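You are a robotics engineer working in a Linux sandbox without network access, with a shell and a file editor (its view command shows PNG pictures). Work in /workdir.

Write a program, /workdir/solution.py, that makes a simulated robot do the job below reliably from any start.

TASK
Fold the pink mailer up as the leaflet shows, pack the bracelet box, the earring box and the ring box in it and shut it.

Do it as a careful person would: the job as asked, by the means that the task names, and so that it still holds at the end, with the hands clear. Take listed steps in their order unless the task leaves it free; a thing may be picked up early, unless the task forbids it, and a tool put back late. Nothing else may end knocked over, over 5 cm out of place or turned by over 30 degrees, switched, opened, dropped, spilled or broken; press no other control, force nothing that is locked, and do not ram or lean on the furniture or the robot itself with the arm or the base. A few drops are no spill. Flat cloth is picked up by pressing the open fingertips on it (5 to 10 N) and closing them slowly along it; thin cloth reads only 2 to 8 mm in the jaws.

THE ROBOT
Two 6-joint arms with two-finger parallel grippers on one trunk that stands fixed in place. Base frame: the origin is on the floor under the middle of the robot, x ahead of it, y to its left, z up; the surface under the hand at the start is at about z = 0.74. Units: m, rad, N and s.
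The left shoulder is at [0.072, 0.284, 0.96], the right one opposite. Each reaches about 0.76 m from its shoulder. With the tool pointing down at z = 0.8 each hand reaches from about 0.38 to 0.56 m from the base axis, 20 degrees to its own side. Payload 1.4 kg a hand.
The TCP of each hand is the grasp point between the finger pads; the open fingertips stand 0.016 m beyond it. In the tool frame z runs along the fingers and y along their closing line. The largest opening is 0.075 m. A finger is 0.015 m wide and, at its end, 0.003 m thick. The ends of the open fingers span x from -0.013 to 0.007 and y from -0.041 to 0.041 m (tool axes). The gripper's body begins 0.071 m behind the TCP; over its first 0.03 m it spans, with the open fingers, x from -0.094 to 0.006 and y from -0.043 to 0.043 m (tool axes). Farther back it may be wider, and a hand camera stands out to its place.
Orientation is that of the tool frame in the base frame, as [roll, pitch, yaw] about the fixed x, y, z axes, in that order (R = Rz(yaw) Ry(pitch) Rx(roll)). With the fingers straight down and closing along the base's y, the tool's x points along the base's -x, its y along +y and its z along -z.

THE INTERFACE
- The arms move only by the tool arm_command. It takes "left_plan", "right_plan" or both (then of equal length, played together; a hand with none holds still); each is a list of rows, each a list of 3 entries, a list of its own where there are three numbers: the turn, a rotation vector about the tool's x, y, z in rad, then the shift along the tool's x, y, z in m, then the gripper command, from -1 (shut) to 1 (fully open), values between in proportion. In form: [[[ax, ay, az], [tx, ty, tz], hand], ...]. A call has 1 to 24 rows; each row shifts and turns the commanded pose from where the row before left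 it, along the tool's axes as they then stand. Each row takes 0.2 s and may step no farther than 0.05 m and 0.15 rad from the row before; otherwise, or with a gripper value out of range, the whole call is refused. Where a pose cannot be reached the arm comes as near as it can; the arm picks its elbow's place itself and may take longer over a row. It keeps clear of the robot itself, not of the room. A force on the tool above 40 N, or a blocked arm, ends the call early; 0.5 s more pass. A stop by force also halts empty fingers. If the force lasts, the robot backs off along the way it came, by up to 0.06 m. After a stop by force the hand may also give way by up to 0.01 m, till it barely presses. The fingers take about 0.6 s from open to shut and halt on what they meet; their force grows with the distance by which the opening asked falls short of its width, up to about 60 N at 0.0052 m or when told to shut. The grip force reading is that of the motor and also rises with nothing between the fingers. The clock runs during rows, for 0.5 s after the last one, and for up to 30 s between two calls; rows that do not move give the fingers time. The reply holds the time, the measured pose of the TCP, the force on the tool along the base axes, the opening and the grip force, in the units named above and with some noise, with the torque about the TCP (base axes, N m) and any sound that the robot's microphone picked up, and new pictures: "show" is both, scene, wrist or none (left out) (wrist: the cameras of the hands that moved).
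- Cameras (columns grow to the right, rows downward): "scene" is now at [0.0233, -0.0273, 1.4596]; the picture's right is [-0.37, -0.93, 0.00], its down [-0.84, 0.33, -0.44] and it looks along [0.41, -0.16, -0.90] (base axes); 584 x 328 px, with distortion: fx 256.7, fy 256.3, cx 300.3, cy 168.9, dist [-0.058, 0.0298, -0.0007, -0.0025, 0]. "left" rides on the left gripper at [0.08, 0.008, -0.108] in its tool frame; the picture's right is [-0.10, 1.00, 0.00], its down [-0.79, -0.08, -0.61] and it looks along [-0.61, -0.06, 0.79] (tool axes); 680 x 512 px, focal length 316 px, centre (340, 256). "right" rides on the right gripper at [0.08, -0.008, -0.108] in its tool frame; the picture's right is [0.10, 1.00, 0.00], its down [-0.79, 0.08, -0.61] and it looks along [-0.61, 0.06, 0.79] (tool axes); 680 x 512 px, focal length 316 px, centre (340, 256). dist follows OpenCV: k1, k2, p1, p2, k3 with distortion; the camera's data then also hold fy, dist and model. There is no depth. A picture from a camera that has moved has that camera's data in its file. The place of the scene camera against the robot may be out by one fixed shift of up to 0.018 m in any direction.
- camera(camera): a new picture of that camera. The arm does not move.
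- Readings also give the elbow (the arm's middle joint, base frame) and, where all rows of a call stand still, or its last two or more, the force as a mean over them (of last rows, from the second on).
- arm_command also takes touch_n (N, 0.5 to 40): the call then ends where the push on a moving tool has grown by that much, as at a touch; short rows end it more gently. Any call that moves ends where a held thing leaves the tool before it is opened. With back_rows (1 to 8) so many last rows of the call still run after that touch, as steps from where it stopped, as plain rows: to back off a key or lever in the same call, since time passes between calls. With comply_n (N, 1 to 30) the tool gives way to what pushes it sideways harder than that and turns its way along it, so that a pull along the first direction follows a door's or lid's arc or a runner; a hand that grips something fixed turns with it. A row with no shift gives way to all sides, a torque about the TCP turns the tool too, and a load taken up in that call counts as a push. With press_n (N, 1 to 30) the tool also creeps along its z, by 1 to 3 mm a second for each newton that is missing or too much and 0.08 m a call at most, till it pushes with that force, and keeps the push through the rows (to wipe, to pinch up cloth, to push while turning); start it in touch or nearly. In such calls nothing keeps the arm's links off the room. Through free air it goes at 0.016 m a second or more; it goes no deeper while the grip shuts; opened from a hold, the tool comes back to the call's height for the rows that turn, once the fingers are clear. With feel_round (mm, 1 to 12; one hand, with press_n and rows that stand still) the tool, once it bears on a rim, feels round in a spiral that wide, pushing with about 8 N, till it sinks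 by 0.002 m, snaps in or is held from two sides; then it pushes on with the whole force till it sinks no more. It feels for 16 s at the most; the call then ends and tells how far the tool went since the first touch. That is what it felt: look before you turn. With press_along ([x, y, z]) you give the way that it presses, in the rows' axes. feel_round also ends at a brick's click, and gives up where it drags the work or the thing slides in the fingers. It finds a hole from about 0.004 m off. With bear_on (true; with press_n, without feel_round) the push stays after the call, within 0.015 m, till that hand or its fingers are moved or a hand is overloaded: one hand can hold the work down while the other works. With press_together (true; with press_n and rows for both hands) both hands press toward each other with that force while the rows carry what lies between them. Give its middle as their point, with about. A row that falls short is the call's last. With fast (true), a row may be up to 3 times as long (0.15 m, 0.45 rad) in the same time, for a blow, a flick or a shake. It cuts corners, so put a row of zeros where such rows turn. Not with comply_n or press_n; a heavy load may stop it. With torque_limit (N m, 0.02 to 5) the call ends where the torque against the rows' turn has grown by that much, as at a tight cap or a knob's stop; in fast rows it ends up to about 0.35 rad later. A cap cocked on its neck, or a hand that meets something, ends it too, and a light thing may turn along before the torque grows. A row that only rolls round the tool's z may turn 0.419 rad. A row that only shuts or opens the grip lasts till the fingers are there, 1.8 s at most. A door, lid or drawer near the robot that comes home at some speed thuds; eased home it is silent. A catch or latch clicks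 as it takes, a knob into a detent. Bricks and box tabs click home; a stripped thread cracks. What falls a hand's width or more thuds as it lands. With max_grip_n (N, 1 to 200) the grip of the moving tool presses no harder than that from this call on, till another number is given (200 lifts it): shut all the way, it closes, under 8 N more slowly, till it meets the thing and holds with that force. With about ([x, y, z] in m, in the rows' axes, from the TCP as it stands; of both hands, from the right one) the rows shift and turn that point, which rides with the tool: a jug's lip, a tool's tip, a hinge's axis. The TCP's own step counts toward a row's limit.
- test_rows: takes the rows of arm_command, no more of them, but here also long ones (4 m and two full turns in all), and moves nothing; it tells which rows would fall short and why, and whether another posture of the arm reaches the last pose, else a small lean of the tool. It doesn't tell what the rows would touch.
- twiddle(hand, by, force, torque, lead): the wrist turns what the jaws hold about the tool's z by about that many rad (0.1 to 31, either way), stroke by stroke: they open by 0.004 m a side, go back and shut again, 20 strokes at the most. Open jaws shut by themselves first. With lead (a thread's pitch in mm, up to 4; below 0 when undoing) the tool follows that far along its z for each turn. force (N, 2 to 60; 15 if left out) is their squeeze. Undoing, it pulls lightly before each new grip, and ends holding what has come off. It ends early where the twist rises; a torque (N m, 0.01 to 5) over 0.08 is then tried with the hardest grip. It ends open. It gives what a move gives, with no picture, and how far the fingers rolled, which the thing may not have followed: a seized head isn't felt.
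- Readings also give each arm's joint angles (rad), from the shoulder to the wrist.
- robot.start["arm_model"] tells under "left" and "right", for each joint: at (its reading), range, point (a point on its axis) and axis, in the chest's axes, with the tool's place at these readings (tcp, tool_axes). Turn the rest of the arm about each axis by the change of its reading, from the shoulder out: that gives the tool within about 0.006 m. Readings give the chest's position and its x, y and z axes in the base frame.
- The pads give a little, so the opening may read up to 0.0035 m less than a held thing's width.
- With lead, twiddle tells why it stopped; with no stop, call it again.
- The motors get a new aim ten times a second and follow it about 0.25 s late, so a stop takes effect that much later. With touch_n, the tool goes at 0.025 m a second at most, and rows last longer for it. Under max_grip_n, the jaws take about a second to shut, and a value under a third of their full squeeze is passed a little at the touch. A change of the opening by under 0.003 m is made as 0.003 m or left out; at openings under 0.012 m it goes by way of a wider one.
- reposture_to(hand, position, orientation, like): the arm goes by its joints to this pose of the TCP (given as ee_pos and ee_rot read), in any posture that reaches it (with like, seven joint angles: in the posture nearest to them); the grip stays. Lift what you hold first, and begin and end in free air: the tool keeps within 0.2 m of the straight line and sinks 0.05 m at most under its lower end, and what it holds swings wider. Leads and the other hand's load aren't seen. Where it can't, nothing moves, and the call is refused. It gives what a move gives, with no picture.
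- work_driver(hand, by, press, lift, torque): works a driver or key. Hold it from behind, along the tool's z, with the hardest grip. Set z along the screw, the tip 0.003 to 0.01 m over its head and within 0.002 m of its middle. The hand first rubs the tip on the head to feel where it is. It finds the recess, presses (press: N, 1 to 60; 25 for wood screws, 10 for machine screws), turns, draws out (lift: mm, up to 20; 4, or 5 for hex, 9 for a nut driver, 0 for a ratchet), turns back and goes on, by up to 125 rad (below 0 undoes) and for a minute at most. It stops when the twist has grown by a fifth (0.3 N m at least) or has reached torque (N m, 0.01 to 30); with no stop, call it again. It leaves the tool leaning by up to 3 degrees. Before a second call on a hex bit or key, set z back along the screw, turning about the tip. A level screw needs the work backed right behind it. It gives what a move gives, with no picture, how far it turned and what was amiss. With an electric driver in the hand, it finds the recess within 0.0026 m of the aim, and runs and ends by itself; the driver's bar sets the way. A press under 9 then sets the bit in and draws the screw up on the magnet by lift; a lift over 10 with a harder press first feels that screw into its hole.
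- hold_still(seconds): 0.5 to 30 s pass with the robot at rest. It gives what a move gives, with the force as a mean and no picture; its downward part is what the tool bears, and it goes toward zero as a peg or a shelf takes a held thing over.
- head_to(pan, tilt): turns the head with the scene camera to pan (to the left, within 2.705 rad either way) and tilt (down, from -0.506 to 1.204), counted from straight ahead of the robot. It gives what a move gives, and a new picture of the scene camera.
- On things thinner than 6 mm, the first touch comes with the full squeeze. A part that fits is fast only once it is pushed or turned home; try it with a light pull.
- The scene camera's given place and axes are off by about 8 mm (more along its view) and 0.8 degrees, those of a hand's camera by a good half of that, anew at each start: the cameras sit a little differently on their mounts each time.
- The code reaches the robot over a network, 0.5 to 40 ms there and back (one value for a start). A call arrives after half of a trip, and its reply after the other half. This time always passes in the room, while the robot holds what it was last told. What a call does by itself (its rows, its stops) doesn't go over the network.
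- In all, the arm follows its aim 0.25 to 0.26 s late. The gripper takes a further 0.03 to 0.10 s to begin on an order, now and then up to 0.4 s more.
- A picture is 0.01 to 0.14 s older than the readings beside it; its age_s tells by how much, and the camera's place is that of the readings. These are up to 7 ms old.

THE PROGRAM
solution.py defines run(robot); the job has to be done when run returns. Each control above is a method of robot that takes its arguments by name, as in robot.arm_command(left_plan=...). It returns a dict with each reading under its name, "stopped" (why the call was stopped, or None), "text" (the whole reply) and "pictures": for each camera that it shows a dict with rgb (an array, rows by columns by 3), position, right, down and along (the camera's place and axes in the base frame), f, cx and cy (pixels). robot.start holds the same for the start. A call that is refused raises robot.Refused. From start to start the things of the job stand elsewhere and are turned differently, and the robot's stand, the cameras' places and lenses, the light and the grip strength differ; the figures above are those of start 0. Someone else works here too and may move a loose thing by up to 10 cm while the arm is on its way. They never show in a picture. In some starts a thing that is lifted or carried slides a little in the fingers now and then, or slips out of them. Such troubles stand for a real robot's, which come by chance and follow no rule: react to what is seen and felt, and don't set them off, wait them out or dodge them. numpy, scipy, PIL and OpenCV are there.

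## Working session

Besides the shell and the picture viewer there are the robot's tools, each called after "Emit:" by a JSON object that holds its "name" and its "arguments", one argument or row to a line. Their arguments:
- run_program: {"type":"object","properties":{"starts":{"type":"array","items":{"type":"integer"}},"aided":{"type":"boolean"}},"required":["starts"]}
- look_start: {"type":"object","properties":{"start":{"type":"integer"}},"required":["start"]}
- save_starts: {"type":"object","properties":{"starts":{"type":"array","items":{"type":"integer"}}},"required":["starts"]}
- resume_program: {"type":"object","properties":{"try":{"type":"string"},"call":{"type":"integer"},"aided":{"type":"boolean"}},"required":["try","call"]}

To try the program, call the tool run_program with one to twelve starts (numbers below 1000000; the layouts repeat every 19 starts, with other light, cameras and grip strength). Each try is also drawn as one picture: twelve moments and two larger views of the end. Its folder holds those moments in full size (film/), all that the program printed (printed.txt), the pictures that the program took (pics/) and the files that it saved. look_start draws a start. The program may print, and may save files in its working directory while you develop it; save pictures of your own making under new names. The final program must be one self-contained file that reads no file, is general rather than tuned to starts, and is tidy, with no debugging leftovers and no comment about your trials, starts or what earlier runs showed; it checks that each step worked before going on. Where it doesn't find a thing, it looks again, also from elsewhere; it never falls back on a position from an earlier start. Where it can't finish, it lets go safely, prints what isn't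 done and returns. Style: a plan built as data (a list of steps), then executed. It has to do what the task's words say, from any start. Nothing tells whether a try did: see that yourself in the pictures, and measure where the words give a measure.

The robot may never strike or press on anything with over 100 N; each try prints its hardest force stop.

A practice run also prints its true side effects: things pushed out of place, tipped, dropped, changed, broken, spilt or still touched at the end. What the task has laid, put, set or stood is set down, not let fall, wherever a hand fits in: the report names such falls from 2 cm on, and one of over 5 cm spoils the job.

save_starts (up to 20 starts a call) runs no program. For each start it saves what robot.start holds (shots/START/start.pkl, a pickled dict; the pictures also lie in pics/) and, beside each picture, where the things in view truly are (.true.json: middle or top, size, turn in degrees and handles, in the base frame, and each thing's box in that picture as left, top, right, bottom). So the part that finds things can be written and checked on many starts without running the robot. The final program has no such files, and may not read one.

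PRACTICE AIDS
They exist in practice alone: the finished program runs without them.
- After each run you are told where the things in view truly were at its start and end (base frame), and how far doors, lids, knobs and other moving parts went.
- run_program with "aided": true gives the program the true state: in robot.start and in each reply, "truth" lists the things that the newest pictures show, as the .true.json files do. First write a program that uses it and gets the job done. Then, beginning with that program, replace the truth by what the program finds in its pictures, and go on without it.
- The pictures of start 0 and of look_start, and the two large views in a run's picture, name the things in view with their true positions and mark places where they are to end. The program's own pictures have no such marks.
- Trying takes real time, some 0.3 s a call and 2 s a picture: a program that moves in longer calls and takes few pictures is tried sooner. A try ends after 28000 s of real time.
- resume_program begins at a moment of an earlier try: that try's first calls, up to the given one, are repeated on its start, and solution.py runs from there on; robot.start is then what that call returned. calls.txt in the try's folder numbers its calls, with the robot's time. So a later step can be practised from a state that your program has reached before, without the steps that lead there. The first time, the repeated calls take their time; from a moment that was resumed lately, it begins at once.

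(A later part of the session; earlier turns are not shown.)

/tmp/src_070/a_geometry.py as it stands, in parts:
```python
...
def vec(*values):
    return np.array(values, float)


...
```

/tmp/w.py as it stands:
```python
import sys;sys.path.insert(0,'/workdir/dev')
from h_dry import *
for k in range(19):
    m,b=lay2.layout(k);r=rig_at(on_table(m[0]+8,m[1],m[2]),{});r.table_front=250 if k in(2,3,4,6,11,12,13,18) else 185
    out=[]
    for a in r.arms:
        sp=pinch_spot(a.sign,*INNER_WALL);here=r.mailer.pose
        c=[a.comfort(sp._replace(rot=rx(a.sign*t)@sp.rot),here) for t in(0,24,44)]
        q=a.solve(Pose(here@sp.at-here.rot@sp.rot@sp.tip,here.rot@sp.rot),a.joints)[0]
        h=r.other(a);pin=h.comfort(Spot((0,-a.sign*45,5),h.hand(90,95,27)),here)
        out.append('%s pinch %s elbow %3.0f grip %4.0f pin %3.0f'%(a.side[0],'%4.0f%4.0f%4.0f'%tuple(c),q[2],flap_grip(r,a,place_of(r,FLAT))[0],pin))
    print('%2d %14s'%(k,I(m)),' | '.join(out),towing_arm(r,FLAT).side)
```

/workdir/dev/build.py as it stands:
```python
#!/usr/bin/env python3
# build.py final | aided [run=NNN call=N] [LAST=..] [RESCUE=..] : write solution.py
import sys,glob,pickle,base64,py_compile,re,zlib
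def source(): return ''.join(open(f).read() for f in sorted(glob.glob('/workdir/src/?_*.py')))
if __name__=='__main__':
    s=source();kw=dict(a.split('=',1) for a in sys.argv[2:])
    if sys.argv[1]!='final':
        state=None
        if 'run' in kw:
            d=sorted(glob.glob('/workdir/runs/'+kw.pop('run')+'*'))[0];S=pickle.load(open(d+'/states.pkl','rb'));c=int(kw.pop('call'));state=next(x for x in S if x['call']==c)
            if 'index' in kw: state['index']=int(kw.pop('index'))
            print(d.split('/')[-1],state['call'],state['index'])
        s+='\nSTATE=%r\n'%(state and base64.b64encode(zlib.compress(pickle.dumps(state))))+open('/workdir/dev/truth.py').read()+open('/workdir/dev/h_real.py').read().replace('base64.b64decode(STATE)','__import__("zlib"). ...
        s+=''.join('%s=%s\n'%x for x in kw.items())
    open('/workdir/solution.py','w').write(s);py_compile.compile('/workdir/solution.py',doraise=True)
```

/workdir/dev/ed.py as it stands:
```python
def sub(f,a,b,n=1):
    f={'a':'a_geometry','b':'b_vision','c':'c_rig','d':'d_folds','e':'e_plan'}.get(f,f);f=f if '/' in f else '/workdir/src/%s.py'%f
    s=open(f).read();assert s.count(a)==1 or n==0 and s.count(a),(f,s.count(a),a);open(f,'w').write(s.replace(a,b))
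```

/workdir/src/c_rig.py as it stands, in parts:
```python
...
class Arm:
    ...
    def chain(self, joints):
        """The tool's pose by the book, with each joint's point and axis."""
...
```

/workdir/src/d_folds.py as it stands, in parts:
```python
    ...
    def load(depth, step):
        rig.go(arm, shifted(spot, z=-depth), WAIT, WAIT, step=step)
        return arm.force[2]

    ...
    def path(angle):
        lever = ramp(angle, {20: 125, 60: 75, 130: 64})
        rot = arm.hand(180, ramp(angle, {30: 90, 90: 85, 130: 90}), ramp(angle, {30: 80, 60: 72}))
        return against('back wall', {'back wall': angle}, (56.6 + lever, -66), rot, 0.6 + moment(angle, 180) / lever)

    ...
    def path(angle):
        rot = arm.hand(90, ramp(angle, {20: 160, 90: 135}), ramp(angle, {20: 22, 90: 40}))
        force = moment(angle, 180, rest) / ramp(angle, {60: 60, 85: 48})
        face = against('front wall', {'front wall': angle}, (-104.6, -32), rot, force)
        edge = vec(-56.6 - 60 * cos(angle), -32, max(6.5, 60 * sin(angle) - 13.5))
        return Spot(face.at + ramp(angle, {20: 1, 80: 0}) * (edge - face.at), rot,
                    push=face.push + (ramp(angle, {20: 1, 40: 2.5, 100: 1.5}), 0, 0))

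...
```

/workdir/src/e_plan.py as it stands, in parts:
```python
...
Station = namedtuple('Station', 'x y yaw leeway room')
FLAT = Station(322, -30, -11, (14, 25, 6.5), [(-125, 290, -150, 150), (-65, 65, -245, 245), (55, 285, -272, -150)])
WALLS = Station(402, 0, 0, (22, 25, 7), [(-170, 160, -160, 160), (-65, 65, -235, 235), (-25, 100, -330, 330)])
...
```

```bash
cd /workdir/dev; sed -i 's/FLAT = Station(322,/FLAT = Station(327,/' ../src/e_plan.py; (./h_local.py layout=18 front=250 last=1 verbose=1 | grep KEEP | cut -c1-150) & (./h_local.py layout=9 last=1 verbose=1 | grep KEEP| cut -c1-150); wait; grep -n KEEP sim.py | cut -c1-300
```

```text
    slide_by_flap l(35,220,18) F(-1,-2,3) w30 Li=13 Ri=9 Lcam~KEEP:14 Rp0~base:10
    slide_by_flap l(37,192,29) F(2,3,-4) w30 Li=19 Lo=3 Lt=2 Ri=9 Lcam~KEEP:11 Lp0~liw:0 Lp1~liw:1 Rp0~base:11
  99  24s slide the mailer into place: M334,-36,-8 Li=18 Ri=9 Lcam~KEEP
    slide_by_flap r(35,-216,17) F(-2,2,1) w30 Ri=25 Lm0~base:6 Rcam~KEEP:4
    slide_by_flap r(37,-192,28) F(2,-4,-2) w30 Ri=25 Lm0~base:6 Rcam~KEEP:1
  62  25s slide the mailer into place: M350,-29,-11 Ri=25 Rcam~KEEP
123:                    if len(w) and w[:,0].min()<(156 if cam else 184): s.touch[nm,'KEEP']=max(s.touch.get((nm,'KEEP'),0),(156 if cam else 184)-w[:,0].min())
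```

```bash
cd /workdir/dev; cat > /tmp/ko.py <<'E'
import pickle,glob,numpy as np
from scipy.spatial.transform import Rotation as R
np.set_printoptions(precision=0,suppress=True)
cube=np.array([(x,y,z) for x in(-21,21) for y in(-21,21) for z in(-21,21)],float)@R.from_euler('y',-37,degrees=True).as_matrix().T
ok=[]
for f in sorted(glob.glob('/workdir/runs/0[67]*/log.pkl')):
    try: L=pickle.load(open(f,'rb'))
    except: continue
    for l in L:
        if not isinstance(l,dict) or 'text' not in l: continue
        for s,g in(('left',1),('right',-1)):
            rot=R.from_euler('xyz',l[s+'_ee_rot']).as_matrix();p=1e3*np.array(l[s+'_ee_pos']);c=p+rot@(88,8*g,-118);C=c+cube@rot.T
            if s+' hand out of reach' in l['text'] and 'body' in l['text']: print(f[14:25],l['n'],s,'cam',c,'cube minx %.0f minz %.0f'%(C[:,0].min(),C[:,2].min()))
            elif c[2]<900: ok.append((round(c[0]),round(c[1]),round(c[2]),round(C[:,0].min()),round(C[:,2].min()),f[14:25],l['n'],l.get('by')))
for o in sorted(ok)[:22]: print(o)
E
python3 /tmp/ko.py
```

```text
Traceback (most recent call last):
  File "/tmp/ko.py", line 12, in <module>
    rot=R.from_euler('xyz',l[s+'_ee_rot']).as_matrix();p=1e3*np.array(l[s+'_ee_pos']);c=p+rot@(88,8*g,-118);C=c+cube@rot.T
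                           ~^^^^^^^^^^^^^
KeyError: 'left_ee_rot'
```

```bash
cd /workdir/dev; sed -i "s/or 'text' not in l: continue/or 'text' not in l or 'left_ee_rot' not in l: continue/" /tmp/ko.py; python3 /tmp/ko.py
```

```text
Traceback (most recent call last):
  File "/tmp/ko.py", line 14, in <module>
    elif c[2]<900: ok.append((round(c[0]),round(c[1]),round(c[2]),round(C[:,0].min()),round(C[:,2].min()),f[14:25],l['n'],l.get('by')))
                                                                                                                   ~^^^^^
KeyError: 'n'
```

```bash
cd /workdir/dev; sed -i "s/or 'left_ee_rot' not in l: continue/or 'left_ee_rot' not in l or 'n' not in l: continue/" /tmp/ko.py; python3 /tmp/ko.py
```

```text
070_start4/ 312 left cam [167. 143. 878.] cube minx 134 minz 846
070_start4/ 329 left cam [122.  78. 877.] cube minx 86 minz 844
070_start4/ 339 left cam [161. -86. 873.] cube minx 129 minz 843
071_start18 35 right cam [ 147. -449.  848.] cube minx 113 minz 814
071_start18 48 right cam [ 146. -448.  851.] cube minx 111 minz 817
071_start18 61 right cam [ 146. -449.  849.] cube minx 111 minz 815
071_start18 90 right cam [ 151. -450.  847.] cube minx 116 minz 813
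071_start4/ 134 right cam [ 173. -339.  868.] cube minx 142 minz 833
071_start9/ 58 left cam [145. 290. 877.] cube minx 110 minz 844
071_start9/ 70 left cam [147. 292. 878.] cube minx 112 minz 845
071_start9/ 82 left cam [146. 292. 877.] cube minx 111 minz 844
(135, -502, 898, 100, 864, '071_start18', 51, 'let_go')
(135, -502, 898, 100, 864, '071_start18', 52, 'let_go')
(135, -502, 898, 100, 864, '071_start18', 53, 'let_go')
(135, -502, 898, 100, 864, '071_start18', 54, 'let_go')
(135, -501, 896, 100, 863, '071_start18', 64, 'let_go')
(135, -501, 896, 100, 863, '071_start18', 65, 'let_go')
(135, -501, 896, 100, 863, '071_start18', 66, 'let_go')
(135, -501, 896, 100, 863, '071_start18', 67, 'let_go')
(136, -502, 897, 101, 863, '071_start18', 38, 'let_go')
(136, -502, 897, 101, 863, '071_start18', 39, 'let_go')
(136, -502, 897, 101, 863, '071_start18', 40, 'let_go')
(136, -502, 897, 101, 863, '071_start18', 41, 'let_go')
(142, -502, 897, 107, 863, '071_start18', 93, 'let_go')
(142, -502, 897, 107, 863, '071_start18', 94, 'let_go')
(142, -502, 897, 107, 863, '071_start18', 95, 'let_go')
(142, -502, 897, 107, 863, '071_start18', 96, 'let_go')
(145, -448, 851, 111, 817, '071_start18', 47, 'slide_by_flap')
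(146, -449, 849, 111, 815, '071_start18', 60, 'slide_by_flap')
(146, -449, 849, 111, 815, '071_start18', 62, 'let_go')
(146, -449, 849, 111, 815, '071_start18', 63, 'let_go')
(146, -448, 851, 111, 817, '071_start18', 49, 'let_go')
(146, -448, 851, 111, 817, '071_start18', 50, 'let_go')
```

```bash
cd /workdir/dev; cat > /tmp/e4.py <<'E'
import sys;sys.path.insert(0,'/workdir/dev')
from ed import sub
sub('c',"""        corners = self.chain(joints)[0] @ [(109, 0, -118), (6, 47, -62), (6, -47, -62), (-94, 47, -62), (-94, -47, -62)]
        room = np.maximum(corners[:, 0] - (156, 184, 184, 184, 184), corners[:, 2] - (866, 890, 890, 890, 890))
""","""        x, _, z = (self.chain(joints)[0] @ self.BULK).T
        room = np.maximum(x - 185, z - (877, 890, 890, 890, 890))
""")
sub('c',"""    SPREAD = vec(""","""    BULK = [(88, 0, -118), *product((6, -94), (47, -47), [-62])]  # the camera and the corners of the gripper's body
    SPREAD = vec(""")
sub('d',"product((0, 36), (0, -15, 15, 30))","product((0, 38), (0, -15, 10, 20, 30))")
E
python3 /tmp/e4.py; python3 /tmp/w.py | cut -c1-130 | sed -n '1,3p;6p;10,11p;15,19p'; ./h_dry.py 0 "[(313,-55,-17),(313,-5,-17),(313,-55,-5)]"
```

```text
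 0   290,-159,-19 l pinch   42  18 -17 elbow  83 grip   12 pin  18 | r pinch    0   3  -8 elbow 148 grip  -19 pin  56 left
 1    341,-65,-21 l pinch   43  31  12 elbow  84 grip   12 pin  37 | r pinch    6  26  21 elbow 138 grip    9 pin  52 left
 2      464,28,27 l pinch   55  25 -10 elbow 109 grip   12 pin  31 | r pinch  -11   4  -1 elbow   6 grip   -3 pin  69 left
 5    308,-196,16 l pinch    3   7 -46 elbow 104 grip    7 pin  15 | r pinch   57  51  44 elbow 114 grip    0 pin  52 left
 9      367,22,31 l pinch    9  36  10 elbow 137 grip   -4 pin  33 | r pinch   35  36  29 elbow  68 grip  -14 pin  46 left
10    395,-130,22 l pinch   52  13 -37 elbow 103 grip   10 pin  19 | r pinch   42  52  44 elbow  82 grip  -14 pin  70 left
14     262,-155,6 l pinch    2   6 -25 elbow 115 grip    7 pin  23 | r pinch   10   4  -2 elbow 136 grip   10 pin  19 left
15      319,62,16 l pinch    0  12  24 elbow 140 grip    7 pin  60 | r pinch   49  34  12 elbow  98 grip   10 pin  34 right
16    258,-134,14 l pinch    2   5 -16 elbow 125 grip  -21 pin  23 | r pinch   34  20   8 elbow 131 grip   10 pin   4 right
17     325,25,-35 l pinch   44  50  44 elbow  86 grip   10 pin  32 | r pinch   -1   5   9 elbow 143 grip  -23 pin  26 left
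18   380,-184,-33 l pinch  -24 -34 -34 elbow   5 grip   10 pin  33 | r pinch   18  49  28 elbow 137 grip   -1 pin  26 right
                        lipR          lipL          wing        crease       bcrease          back          towL          towR
   313,-55,-17      31r2  -1 @932      15l3  57 @940      26r3  66 @940       8r2   6 @1027       0r2   7 @1027       8r4  -4 @1055      31r2  32 @895      30l3   5 @756
    313,-5,-17      34r2  -1 @932      27l3  57 @940      11r3  67 @940       8r2   6 @1027       1r2   7 @1027       8r4  -5 @1055      22l3  32 @999      24l5   5 @756
    313,-55,-5      27r3  22 @940      14l3  38 @940      35r3  83 @940      16r2  -1 @1027      12r2   6 @1027  g2   0r3   6 @1055      31r3  49 @756      22r3  39 @999
```

```bash
cd /workdir; ls; wc -l src/*; ls dev; ls runs | tail -5
```

```text
__pycache__
dev
pics
runs
shots
solution.py
src
start0
  112 src/a_geometry.py
  329 src/b_vision.py
  413 src/c_rig.py
  502 src/d_folds.py
  351 src/e_plan.py
 1707 total
all.sh
ana.py
arm1.py
arm2.py
arm3.py
arm4.py
ba.py
ba2.py
build.py
col.py
col2.py
core.py
crop.py
devlib.py
dry.py
e1.py
e10.py
e11.py
e12.py
e13.py
e14.py
e15.py
e16.py
e17.py
e18.py
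e19.py
e2.py
e20.py
e21.py
e22.py
e23.py
e24.py
e25.py
e26.py
e27.py
e28.py
e29.py
e3.py
e30.py
e31.py
e32.py
e33.py
e34.py
e35.py
e36.py
e37.py
e38.py
e39.py
e4.py
e5.py
e6.py
e7.py
e8.py
e9.py
ed.py
f2
f3
f4
flt
folds.py
folds_old1.py
folds_old2.py
folds_old3.py
folds_old4.py
folds_old5.py
folds_old6.py
g1.py
g2.py
g3.py
g4.py
geo.py
geo1.py
h_dry.py
h_local.py
h_real.py
handpic.py
keep.py
kin.py
l1.py
l10.py
l11.py
l12.py
l2.py
l3.py
l4.py
l5.py
l6.py
l7.py
l8.py
l9.py
lay.py
lay2.py
lg.py
lib0.py
loc.py
mk.py
mk.sh
mont.py
panels.py
r1.py
reach.py
rect.py
rep.py
sim.py
stiff.py
sv.sh
t1.py
t2.py
t3.py
t4.py
t5.py
t6.py
t7.py
t8.py
tip1.py
tops.py
tr.py
truth.py
v.py
v1.py
v2.py
v3.py
v4.py
v5.py
vis0.py
071_start16
071_start18
071_start4
071_start6
071_start9
```

```bash
cd /workdir; cat src/e_plan.py
```

```text
# ---------------------------------------------------------------- getting one's bearings

SIGHTS = (((0, 60, 150), 0, 0, 0), ((20, 120, 110), 40, -10, 0), ((-40, 60, 130), 10, -25, -70),
          ((-10, 30, 130), 0, 0, -30), ((-20, 60, 120), 25, -5, 70), ((-30, 80, 100), 30, -30, 10))
FIXED = (0.01, 0.01, 0.01)


def calibrate(rig, arm):
    """Look at the flat blank from several sides to learn where the hand and its camera truly are."""
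    mailer, s, sights = rig.mailer, arm.sign, []
    blank = mailer.pose
    frame = on_table(min(380, blank.at[0] + 40), blank.at[1] / 3, 0)
    for (x, y, z), tilt, lean, roll in SIGHTS:
        spot = Spot((x, s * y, z), ry(lean) @ rx(-s * tilt) @ rz(s * roll) @ DOWN, opening=WIDE)
        view, = rig.views(rig.go(arm, spot, WAIT, frame=frame, show='wrist'))
        mailer.search(view, 0.2, 90, np.arange(-9, 10, 3))
        view.pose, view.doubt, mailer.pose = blank @ mailer.pose.inverse() @ view.pose, np.repeat((30, 6), 3), blank
        covariance = mailer.refine([view], (25, 15, 8, 5, 3, 2, 2), place_doubt=FIXED)[-6:, -6:]
        shown, missing = mailer.agreement([view])
        if shown > 2 * missing + 20:
            tips = view.fingertips(view.project(fingertips(arm.width), arm.mount))
            sights.append(Sight(view, arm.read, arm.joints, arm.width, covariance, tips))
            arm.calibrate(sights)
    rig.go(arm, Spot((250, s * 380, 220), DOWN, opening=WIDE), frame=BASE, step=40)
    if len(sights) < 4:
        raise Trouble(f'the {arm.side} camera did not make out the blank')


def get_bearings(rig):
    """Find the blank, calibrate the arms and the cameras against it, and map the table."""
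    mailer = rig.mailer
    rig.call('head_to', pan=0.0, tilt=1.11)
    mailer.refine([rig.find(mailer)], (15, 8, 4, 3))
    for arm in rig.arms:
        arm.errors = np.zeros_like(arm.errors)
        calibrate(rig, arm)
    scene = rig.look_from(*VANTAGES[0])[0]
    shown, missing = mailer.agreement([scene], slack=5)
    if missing > shown / 2:
        raise Trouble('the mailer was moved meanwhile')

    shift = np.r_[(10, 0) - (rig.left.errors[6:8] + rig.right.errors[6:8]) / 2, 0]
    mailer.pose = Pose(shift) @ mailer.pose
    for arm in rig.arms:
        arm.errors[6:9] += shift
        arm.aim = None
    given, scene.pose, scene.doubt = scene.pose, Pose(shift) @ scene.pose, np.repeat((10, 1), 3)
    mailer.refine([scene], (8, 5, 3, 3), place_doubt=FIXED)
    rig.scene_mount = rig.scene_mount @ given.inverse() @ scene.pose

    views = rig.look_from(*VANTAGES[0]) + rig.look_from(*VANTAGES[1])
    for box in rig.boxes.values():
        if not any(box.search(view, SURELY_THERE[box.name]) for view in views[::3]):
            rig.find(box)
    outlines = [corners for thing in (mailer, *rig.boxes.values()) for corners in thing.outlines(thing.pose)]
    bare = np.max([view.from_above(view.like('table')) for view in views], 0) > 0.5
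    rig.table_front = views[0].table_front()
    bare = (bare | (distance_to(outlines) < 20)) & (MAP[..., 0] > rig.table_front)
    rig.bare_table = cv2.medianBlur(bare.astype(np.uint8), 7)


def distance_to(outlines):
    """How far each cell of the map lies from the nearest of some outlines."""
    free = np.ones(MAP.shape[:2], np.uint8)
    for corners in outlines:
        cv2.fillPoly(free, [np.rint((corners - MAP[0, 0])[:, 1::-1] / CELL).astype(np.int32)], 0)
    return CELL * cv2.distanceTransform(free, cv2.DIST_L2, 5)


# ---------------------------------------------------------------- where the work is done

# A place for the mailer, how far off it may be in x, y and yaw, and the room that it and the hands need there.
Station = namedtuple('Station', 'x y yaw leeway room')
FLAT = Station(327, -30, -11, (14, 25, 6.5), [(-125, 290, -150, 150), (-65, 65, -245, 245), (55, 285, -272, -150)])
WALLS = Station(402, 0, 0, (22, 25, 7), [(-170, 160, -160, 160), (-65, 65, -235, 235), (-25, 100, -330, 330)])
FRONT = WALLS._replace(x=410, leeway=(14, 25, 7))
TRAY = Station(368, -22, 0, (12, 14, 3.5), [])


def place_of(rig, station):
    return on_table(max(station.x, rig.table_front + 100), station.y, station.yaw)


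def has_arrived(rig, station):
    gaps = rig.mailer.pose.change_to(place_of(rig, station))[[0, 1, 5]]
    return all(np.abs(gaps) / station.leeway <= 1 + rig.attempt / 3)


def has_lip(rig, side, least=11):
    return rig.mailer.angles[f'{side} inner wall'] >= least


def towing_arm(rig, station):
    """The arm that can best take hold of the mailer and pull it to a station."""
    def merit(arm):
        here, side, pinch = rig.mailer.pose, arm.side, pinch_spot(arm.sign, *INNER_WALL)
        ease = flap_grip(rig, arm, place_of(rig, station))[0]
        if not has_lip(rig, side):
            ease = min(ease, *(arm.comfort(pinch._replace(rot=rx(arm.sign * roll) @ DOWN), here) for roll in (0, 24)))
        pull = arm.sign * (station.y - here.at[1]) / 50
        return (min(ease, 3 * ease) + pull + 25 * has_lip(rig, side) + 200 * (side in rig.latched) - 20 * arm.shortfalls
                - 100 * (rig.mailer.angles[f'{side} lid wing'] > 45))

    return max(rig.arms, key=merit)


def slide(rig, station):
    arm = towing_arm(rig, station)
    (slide_by_wall if arm.side in rig.latched else slide_by_flap)(rig, arm, place_of(rig, station))


def patches(pose, rectangles):
    return [pose @ np.c_[sheet(*rectangle), np.zeros(4)] for rectangle in rectangles]


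def room_needed(rig, station):
    """What the blank and the hands sweep on the way to a station, and while they work there."""
    here, goal = rig.mailer.pose, place_of(rig, station)
    if has_arrived(rig, station):
        return patches(here, station.room)
    s = towing_arm(rig, station).sign
    return patches(goal, station.room) + [outline for pose in (here, *glide(here, goal)) for outline in (
        *patches(pose, [(-30, 70, s * 150, s * 255)]), *rig.mailer.outlines(pose))]


def boxes_in_the_way(rig, station):
    distance = distance_to(room_needed(rig, station))
    return [box for box in rig.loose_boxes()
            if not box.pose or distance[distance_to(box.outlines(box.pose)[:1]) == 0].min() < 8]


def clear_the_way(rig, station):
    for box in rig.loose_boxes():
        if not box.pose:
            rig.find(box)
    for box in boxes_in_the_way(rig, station):
        park(rig, box, room_needed(rig, station) + patches(place_of(rig, WALLS), WALLS.room))
        rig.stand_by(*rig.arms)


# ---------------------------------------------------------------- the boxes

# A box's place in the mailer, the way the hand's camera points there, the hand's possible tilts toward that
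# side, and the ways, counted from the box's length, in which the camera may point when the box is taken.
Slot = namedtuple('Slot', 'x y heading tilts quarters')
SLOTS = {'bracelet box': Slot(4, 0, 180, (28,), (0, 180)),
         'earring box': Slot(0, -44, -90, (10, -8), (90, 270)),
         'ring box': Slot(-6, 44, 90, (10, -8), (0, 90, 180, 270))}
Grip = namedtuple('Grip', 'ease arm frame tilt')


def on_box(tilt, height=0, opening=0):
    """The fingertips astride a box, in a frame at its foot whose x points to the hand's camera."""
    return Spot((0, 0, 4 + 6 * abs(sin(tilt)) + height), ry(tilt) @ rz(180) @ DOWN, TIP, opening)


def grip_frames(box):
    return [box.pose @ Pose(rot=rz(quarter)) for quarter in SLOTS[box.name].quarters]


def ease_at(arm, tilt, frame):
    return min(arm.comfort(on_box(tilt, height), frame) for height in (0, 100))


def best_grip(rig, box, tilts, goal):
    """The arm and the grip that are most at ease both where the box lies and at its goal."""
    grips = [Grip(min(ease_at(arm, tilt, frame), ease_at(arm, tilt, goal)), arm, frame, tilt)
             for arm, frame, tilt in product(rig.arms, grip_frames(box), tilts)]
    return max(grips, key=lambda grip: min(grip.ease, 25) + grip.tilt / 10 + grip.arm.sign * box.pose.at[1] / 20)


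def look_at(rig, arm, box, spot, frame):
    views = rig.views(rig.go(arm, spot, WAIT, frame=frame, show='wrist'))
    if not box.search(views[0], SURELY_THERE[box.name], 130):
        box.pose = None
        raise Trouble(f'the {box.name} is not where it was')
    box.settle(views)
    box.refine(views, (3, 2, 2))


def pick_up(rig, box, grip):
    """Come down on a box, looking on the way as it may be moved meanwhile, and grip it."""
    _, arm, frame, tilt = grip
    width, height = BOXES[box.name][SLOTS[box.name].quarters[0] == 0], 100
    for _ in range(6):
        look_at(rig, arm, box, on_box(tilt, height, width + 20), frame)
        before, frame = frame, min(grip_frames(box), key=lambda other: abs(frame.change_to(other)[5]))
        if height < 50 and before.near(frame, 8, 8):
            break
        height = 35 if before.near(frame, 40, 45) else 100
    rig.go(arm, on_box(tilt, 22, width + 20), on_box(tilt, 0, width + 20), WAIT, frame=frame, step=12)
    rig.go(arm, on_box(tilt), WAIT, WAIT, WAIT, frame=frame, max_grip_n=22)
    if abs(arm.width - width + 1) > 5:
        raise Trouble(f'the fingers missed the {box.name}')
    return frame, width


def slippage(box, views, grasp, held):
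    """How far a carried box has slid along the fingers' faces."""
    def score(slid):
        box.pose = grasp @ Pose((slid, 0, 0)) @ held
        return np.subtract(*box.agreement(views, slack=1.5)) - abs(slid) / 4

    slid, box.pose = max(range(-24, 25, 2), key=score), None
    return slid


def move_box(rig, box, grip, goal, way):
    """Carry a box along a way of frames and heights, lower it there and set it down at a goal close by."""
    _, arm, _, tilt = grip
    frame, width = pick_up(rig, box, grip)
    held, box.pose, (over, top) = frame.inverse() @ box.pose, None, way[-1]
    spots = [Spot(place @ on_box(tilt, height).at, place.rot @ on_box(tilt).rot) for place, height in [(frame, 28), *way]]
    views = rig.views(rig.go(arm, *spots, WAIT, frame=Pose(), step=20, carrying=True, show='wrist'))
    if arm.width < width - 8:
        raise Trouble(f'the {box.name} slipped from the fingers')
    grasp = arm.pose @ Pose(on_box(tilt).at - on_box(tilt).rot @ TIP, on_box(tilt).rot).inverse()
    back = Pose((-slippage(box, views, grasp, held), 0, 0))
    rig.go(arm, on_box(tilt, top), on_box(tilt, 26), WAIT, frame=over @ back, step=15, carrying=True)
    free = arm.force[2]
    for place, height in (over, 12), (over, 4), (goal, 2), (goal, -1):
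        rig.go(arm, on_box(tilt, height), WAIT, frame=place @ back, step=6, carrying=True)
        if arm.force[2] > free + 10:
            break
    rig.go(arm, on_box(tilt, height, width + 7), WAIT, WAIT, on_box(tilt, 30, width + 7), frame=place @ back, step=10,
           max_grip_n=200)
    box.pose = on_table(*goal.at[:2], 0)
    look_at(rig, arm, box, on_box(tilt, 90, width + 7), goal @ back)


def park(rig, box, keep_clear):
    """Put a box down on the nearest bare piece of table that is out of the way and well within reach."""
    others = [other.outlines(other.pose)[0] for other in rig.loose_boxes() if other is not box]
    room = np.minimum(distance_to(keep_clear + others) - 12, CELL * cv2.distanceTransform(rig.bare_table, cv2.DIST_L2, 5))
    free = (room > np.hypot(*BOXES[box.name][:2]) / 2 + 12) & (MAP[..., 0] < 500)
    places = MAP[::6, ::6][free[::6, ::6]]
    for x, y, _ in sorted(places, key=lambda place: np.linalg.norm(place - box.pose.at)):
        arm = rig.left if y > 0 else rig.right
        for goal in [on_table(x, y, arm.sign * heading) for heading in (180, 135)]:
            if max(ease_at(arm, tilt, goal) for tilt in SLOTS[box.name].tilts) > 12:
                grip = best_grip(rig, box, (10, -15), goal)
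                if grip.ease > 2:
                    return move_box(rig, box, grip, goal, [(goal, 28)])
    raise Trouble(f'there is no free place for the {box.name}')


def pack(rig, name):
    box, slot, mailer = rig.boxes[name], SLOTS[name], rig.mailer.pose
    if not box.pose:
        rig.find(box)

    def place(x, y):
        return mailer @ Pose((x, y, CARD), rz(slot.heading))

    def inside():
        return all(np.abs(mailer.inverse() @ box.pose.at)[:2] < (50, 75))

    goal, over = place(slot.x, slot.y), place(slot.x, slot.y + 7 * np.sign(slot.y))
    if not inside():
        if best_grip(rig, box, slot.tilts, goal).ease < 2:
            park(rig, box, patches(mailer, WALLS.room))
        beside = place(-10, 170 * np.sign((mailer.inverse() @ box.pose.at)[1]))
        move_box(rig, box, best_grip(rig, box, slot.tilts, goal), goal, [(beside, 28), (beside, 74), (over, 74)])
    if inside():
        rig.packed.add(name)


# ---------------------------------------------------------------- the plan

# What is done, how to tell that it is done, how it is likely to leave the creases, and what has to hold before.
Step = namedtuple('Step', 'name action done outcomes needs', defaults=((), ()))
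TRIES = 8


def fold(name, action, crease, least, outcome, needs):
    """A step that is done once a crease rests at some angle at least."""
    return Step(name, action, lambda rig: rig.mailer.angles[crease] >= least, [outcome], needs)


def at(station):
    """The steps that get the mailer to a station, with room around it."""
    def side(rig):
        return towing_arm(rig, station).side

    clear = Step('move the boxes out of the way', partial(clear_the_way, station=station),
                 lambda rig: not station.room or not boxes_in_the_way(rig, station))
    lip = Step('lift an edge to pull by', lambda rig: lift_inner_wall(rig, side(rig)),
               lambda rig: has_lip(rig, side(rig), 12.5), [{'left inner wall': 0, 'right inner wall': 0}], [clear])
    return [clear, Step('slide the mailer into place', partial(slide, station=station),
                        partial(has_arrived, station=station), [], [lip, clear]), clear]


def make_plan():
    lips = {side: Step(f'lift the edge of the {side} inner wall', partial(lift_inner_wall, side=side),
                       partial(has_lip, side=side), [{f'{side} inner wall': 18}]) for side in SIDES}
    wing = fold('lift the edge of the right wing', lift_wing, 'right lid wing', 14, {'right lid wing': 16}, at(FLAT))
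    back_crease = fold('crease the back wall', crease_back_wall, 'back wall', 22, {'back wall': 28}, [wing, *at(FLAT)])
    ears = {side: [fold(f'fold the {side} {end} ear in', partial(action, side=side), f'{side} {end} ear', 72,
                        {f'{side} {end} ear': 85}, at(WALLS))
                   for end, action in (('back', fold_back_ear), ('front', fold_front_ear))] for side in SIDES}
    return [
        Step('find the mailer and the boxes', get_bearings, lambda rig: rig.table_front),
        *[lips[side]._replace(done=partial(has_lip, side=side, least=14), needs=at(FLAT)) for side in SIDES],
        fold('crease the front wall', crease_front_wall, 'front wall', 14, {'front wall': 22}, [wing, *at(FLAT)]),
        fold('raise the back wall', raise_back_wall, 'back wall', 62,
             {'back wall': 78, 'lid': -16, 'left back ear': -6, 'right back ear': -6}, [back_crease, *at(FLAT)]),
        fold('raise the front wall', raise_front_wall, 'front wall', 72, {'front wall': 83}, at(FRONT)),
        *ears['right'], *ears['left'],
        *[Step(f'roll the {side} side wall over and latch it', partial(roll_side, side=side),
               lambda rig, side=side: side in rig.latched, [finished_side(side), sprung_side(side)],
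               [*ears[side], lips[side], *at(WALLS)]) for side in ('right', 'left')],
        *[Step(f'pack the {name}', partial(pack, name=name), lambda rig, name=name: name in rig.packed, [], at(TRAY))
          for name in BOXES],
        fold('fold the right wing', crease_right_wing, 'right lid wing', 82, {'right lid wing': 92}, at(TRAY)),
        fold('fold the tuck flap', crease_tuck_flap, 'tuck flap', 40, {'tuck flap': 58}, at(TRAY)),
        fold('fold the left wing and shut the lid', shut_lid, 'lid', 84,
             {'lid': 90, 'tuck flap': 90, 'left lid wing': 90, 'right lid wing': 90}, at(TRAY))]


def carry_out(rig, step):
    """Try a step till the pictures show that it is done."""
    for attempt in range(TRIES + 1):
        rig.attempt = attempt % 4
        if step.done(rig):
            return
        if attempt == TRIES:
            raise Trouble(f'could not {step.name}')
        for earlier in step.needs:
            carry_out(rig, earlier)
        rig.attempt = attempt % 4
        if step.done(rig):
            return
        try:
            step.action(rig)
        except Trouble as trouble:
            print(f'Trying to {step.name}: {trouble}')
            rig.let_go()
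        if rig.table_front:
            rig.survey(step.outcomes)


def run(robot):
    rig, plan = Rig(robot), make_plan()
    for index, step in enumerate(plan):
        try:
            carry_out(rig, step)
        except Trouble as trouble:
            rig.let_go()
            print(f'Stopped: {trouble}. Not done: ' + '; '.join(step.name for step in plan[index:]))
            return
    print('The mailer is folded, packed and shut.')
```

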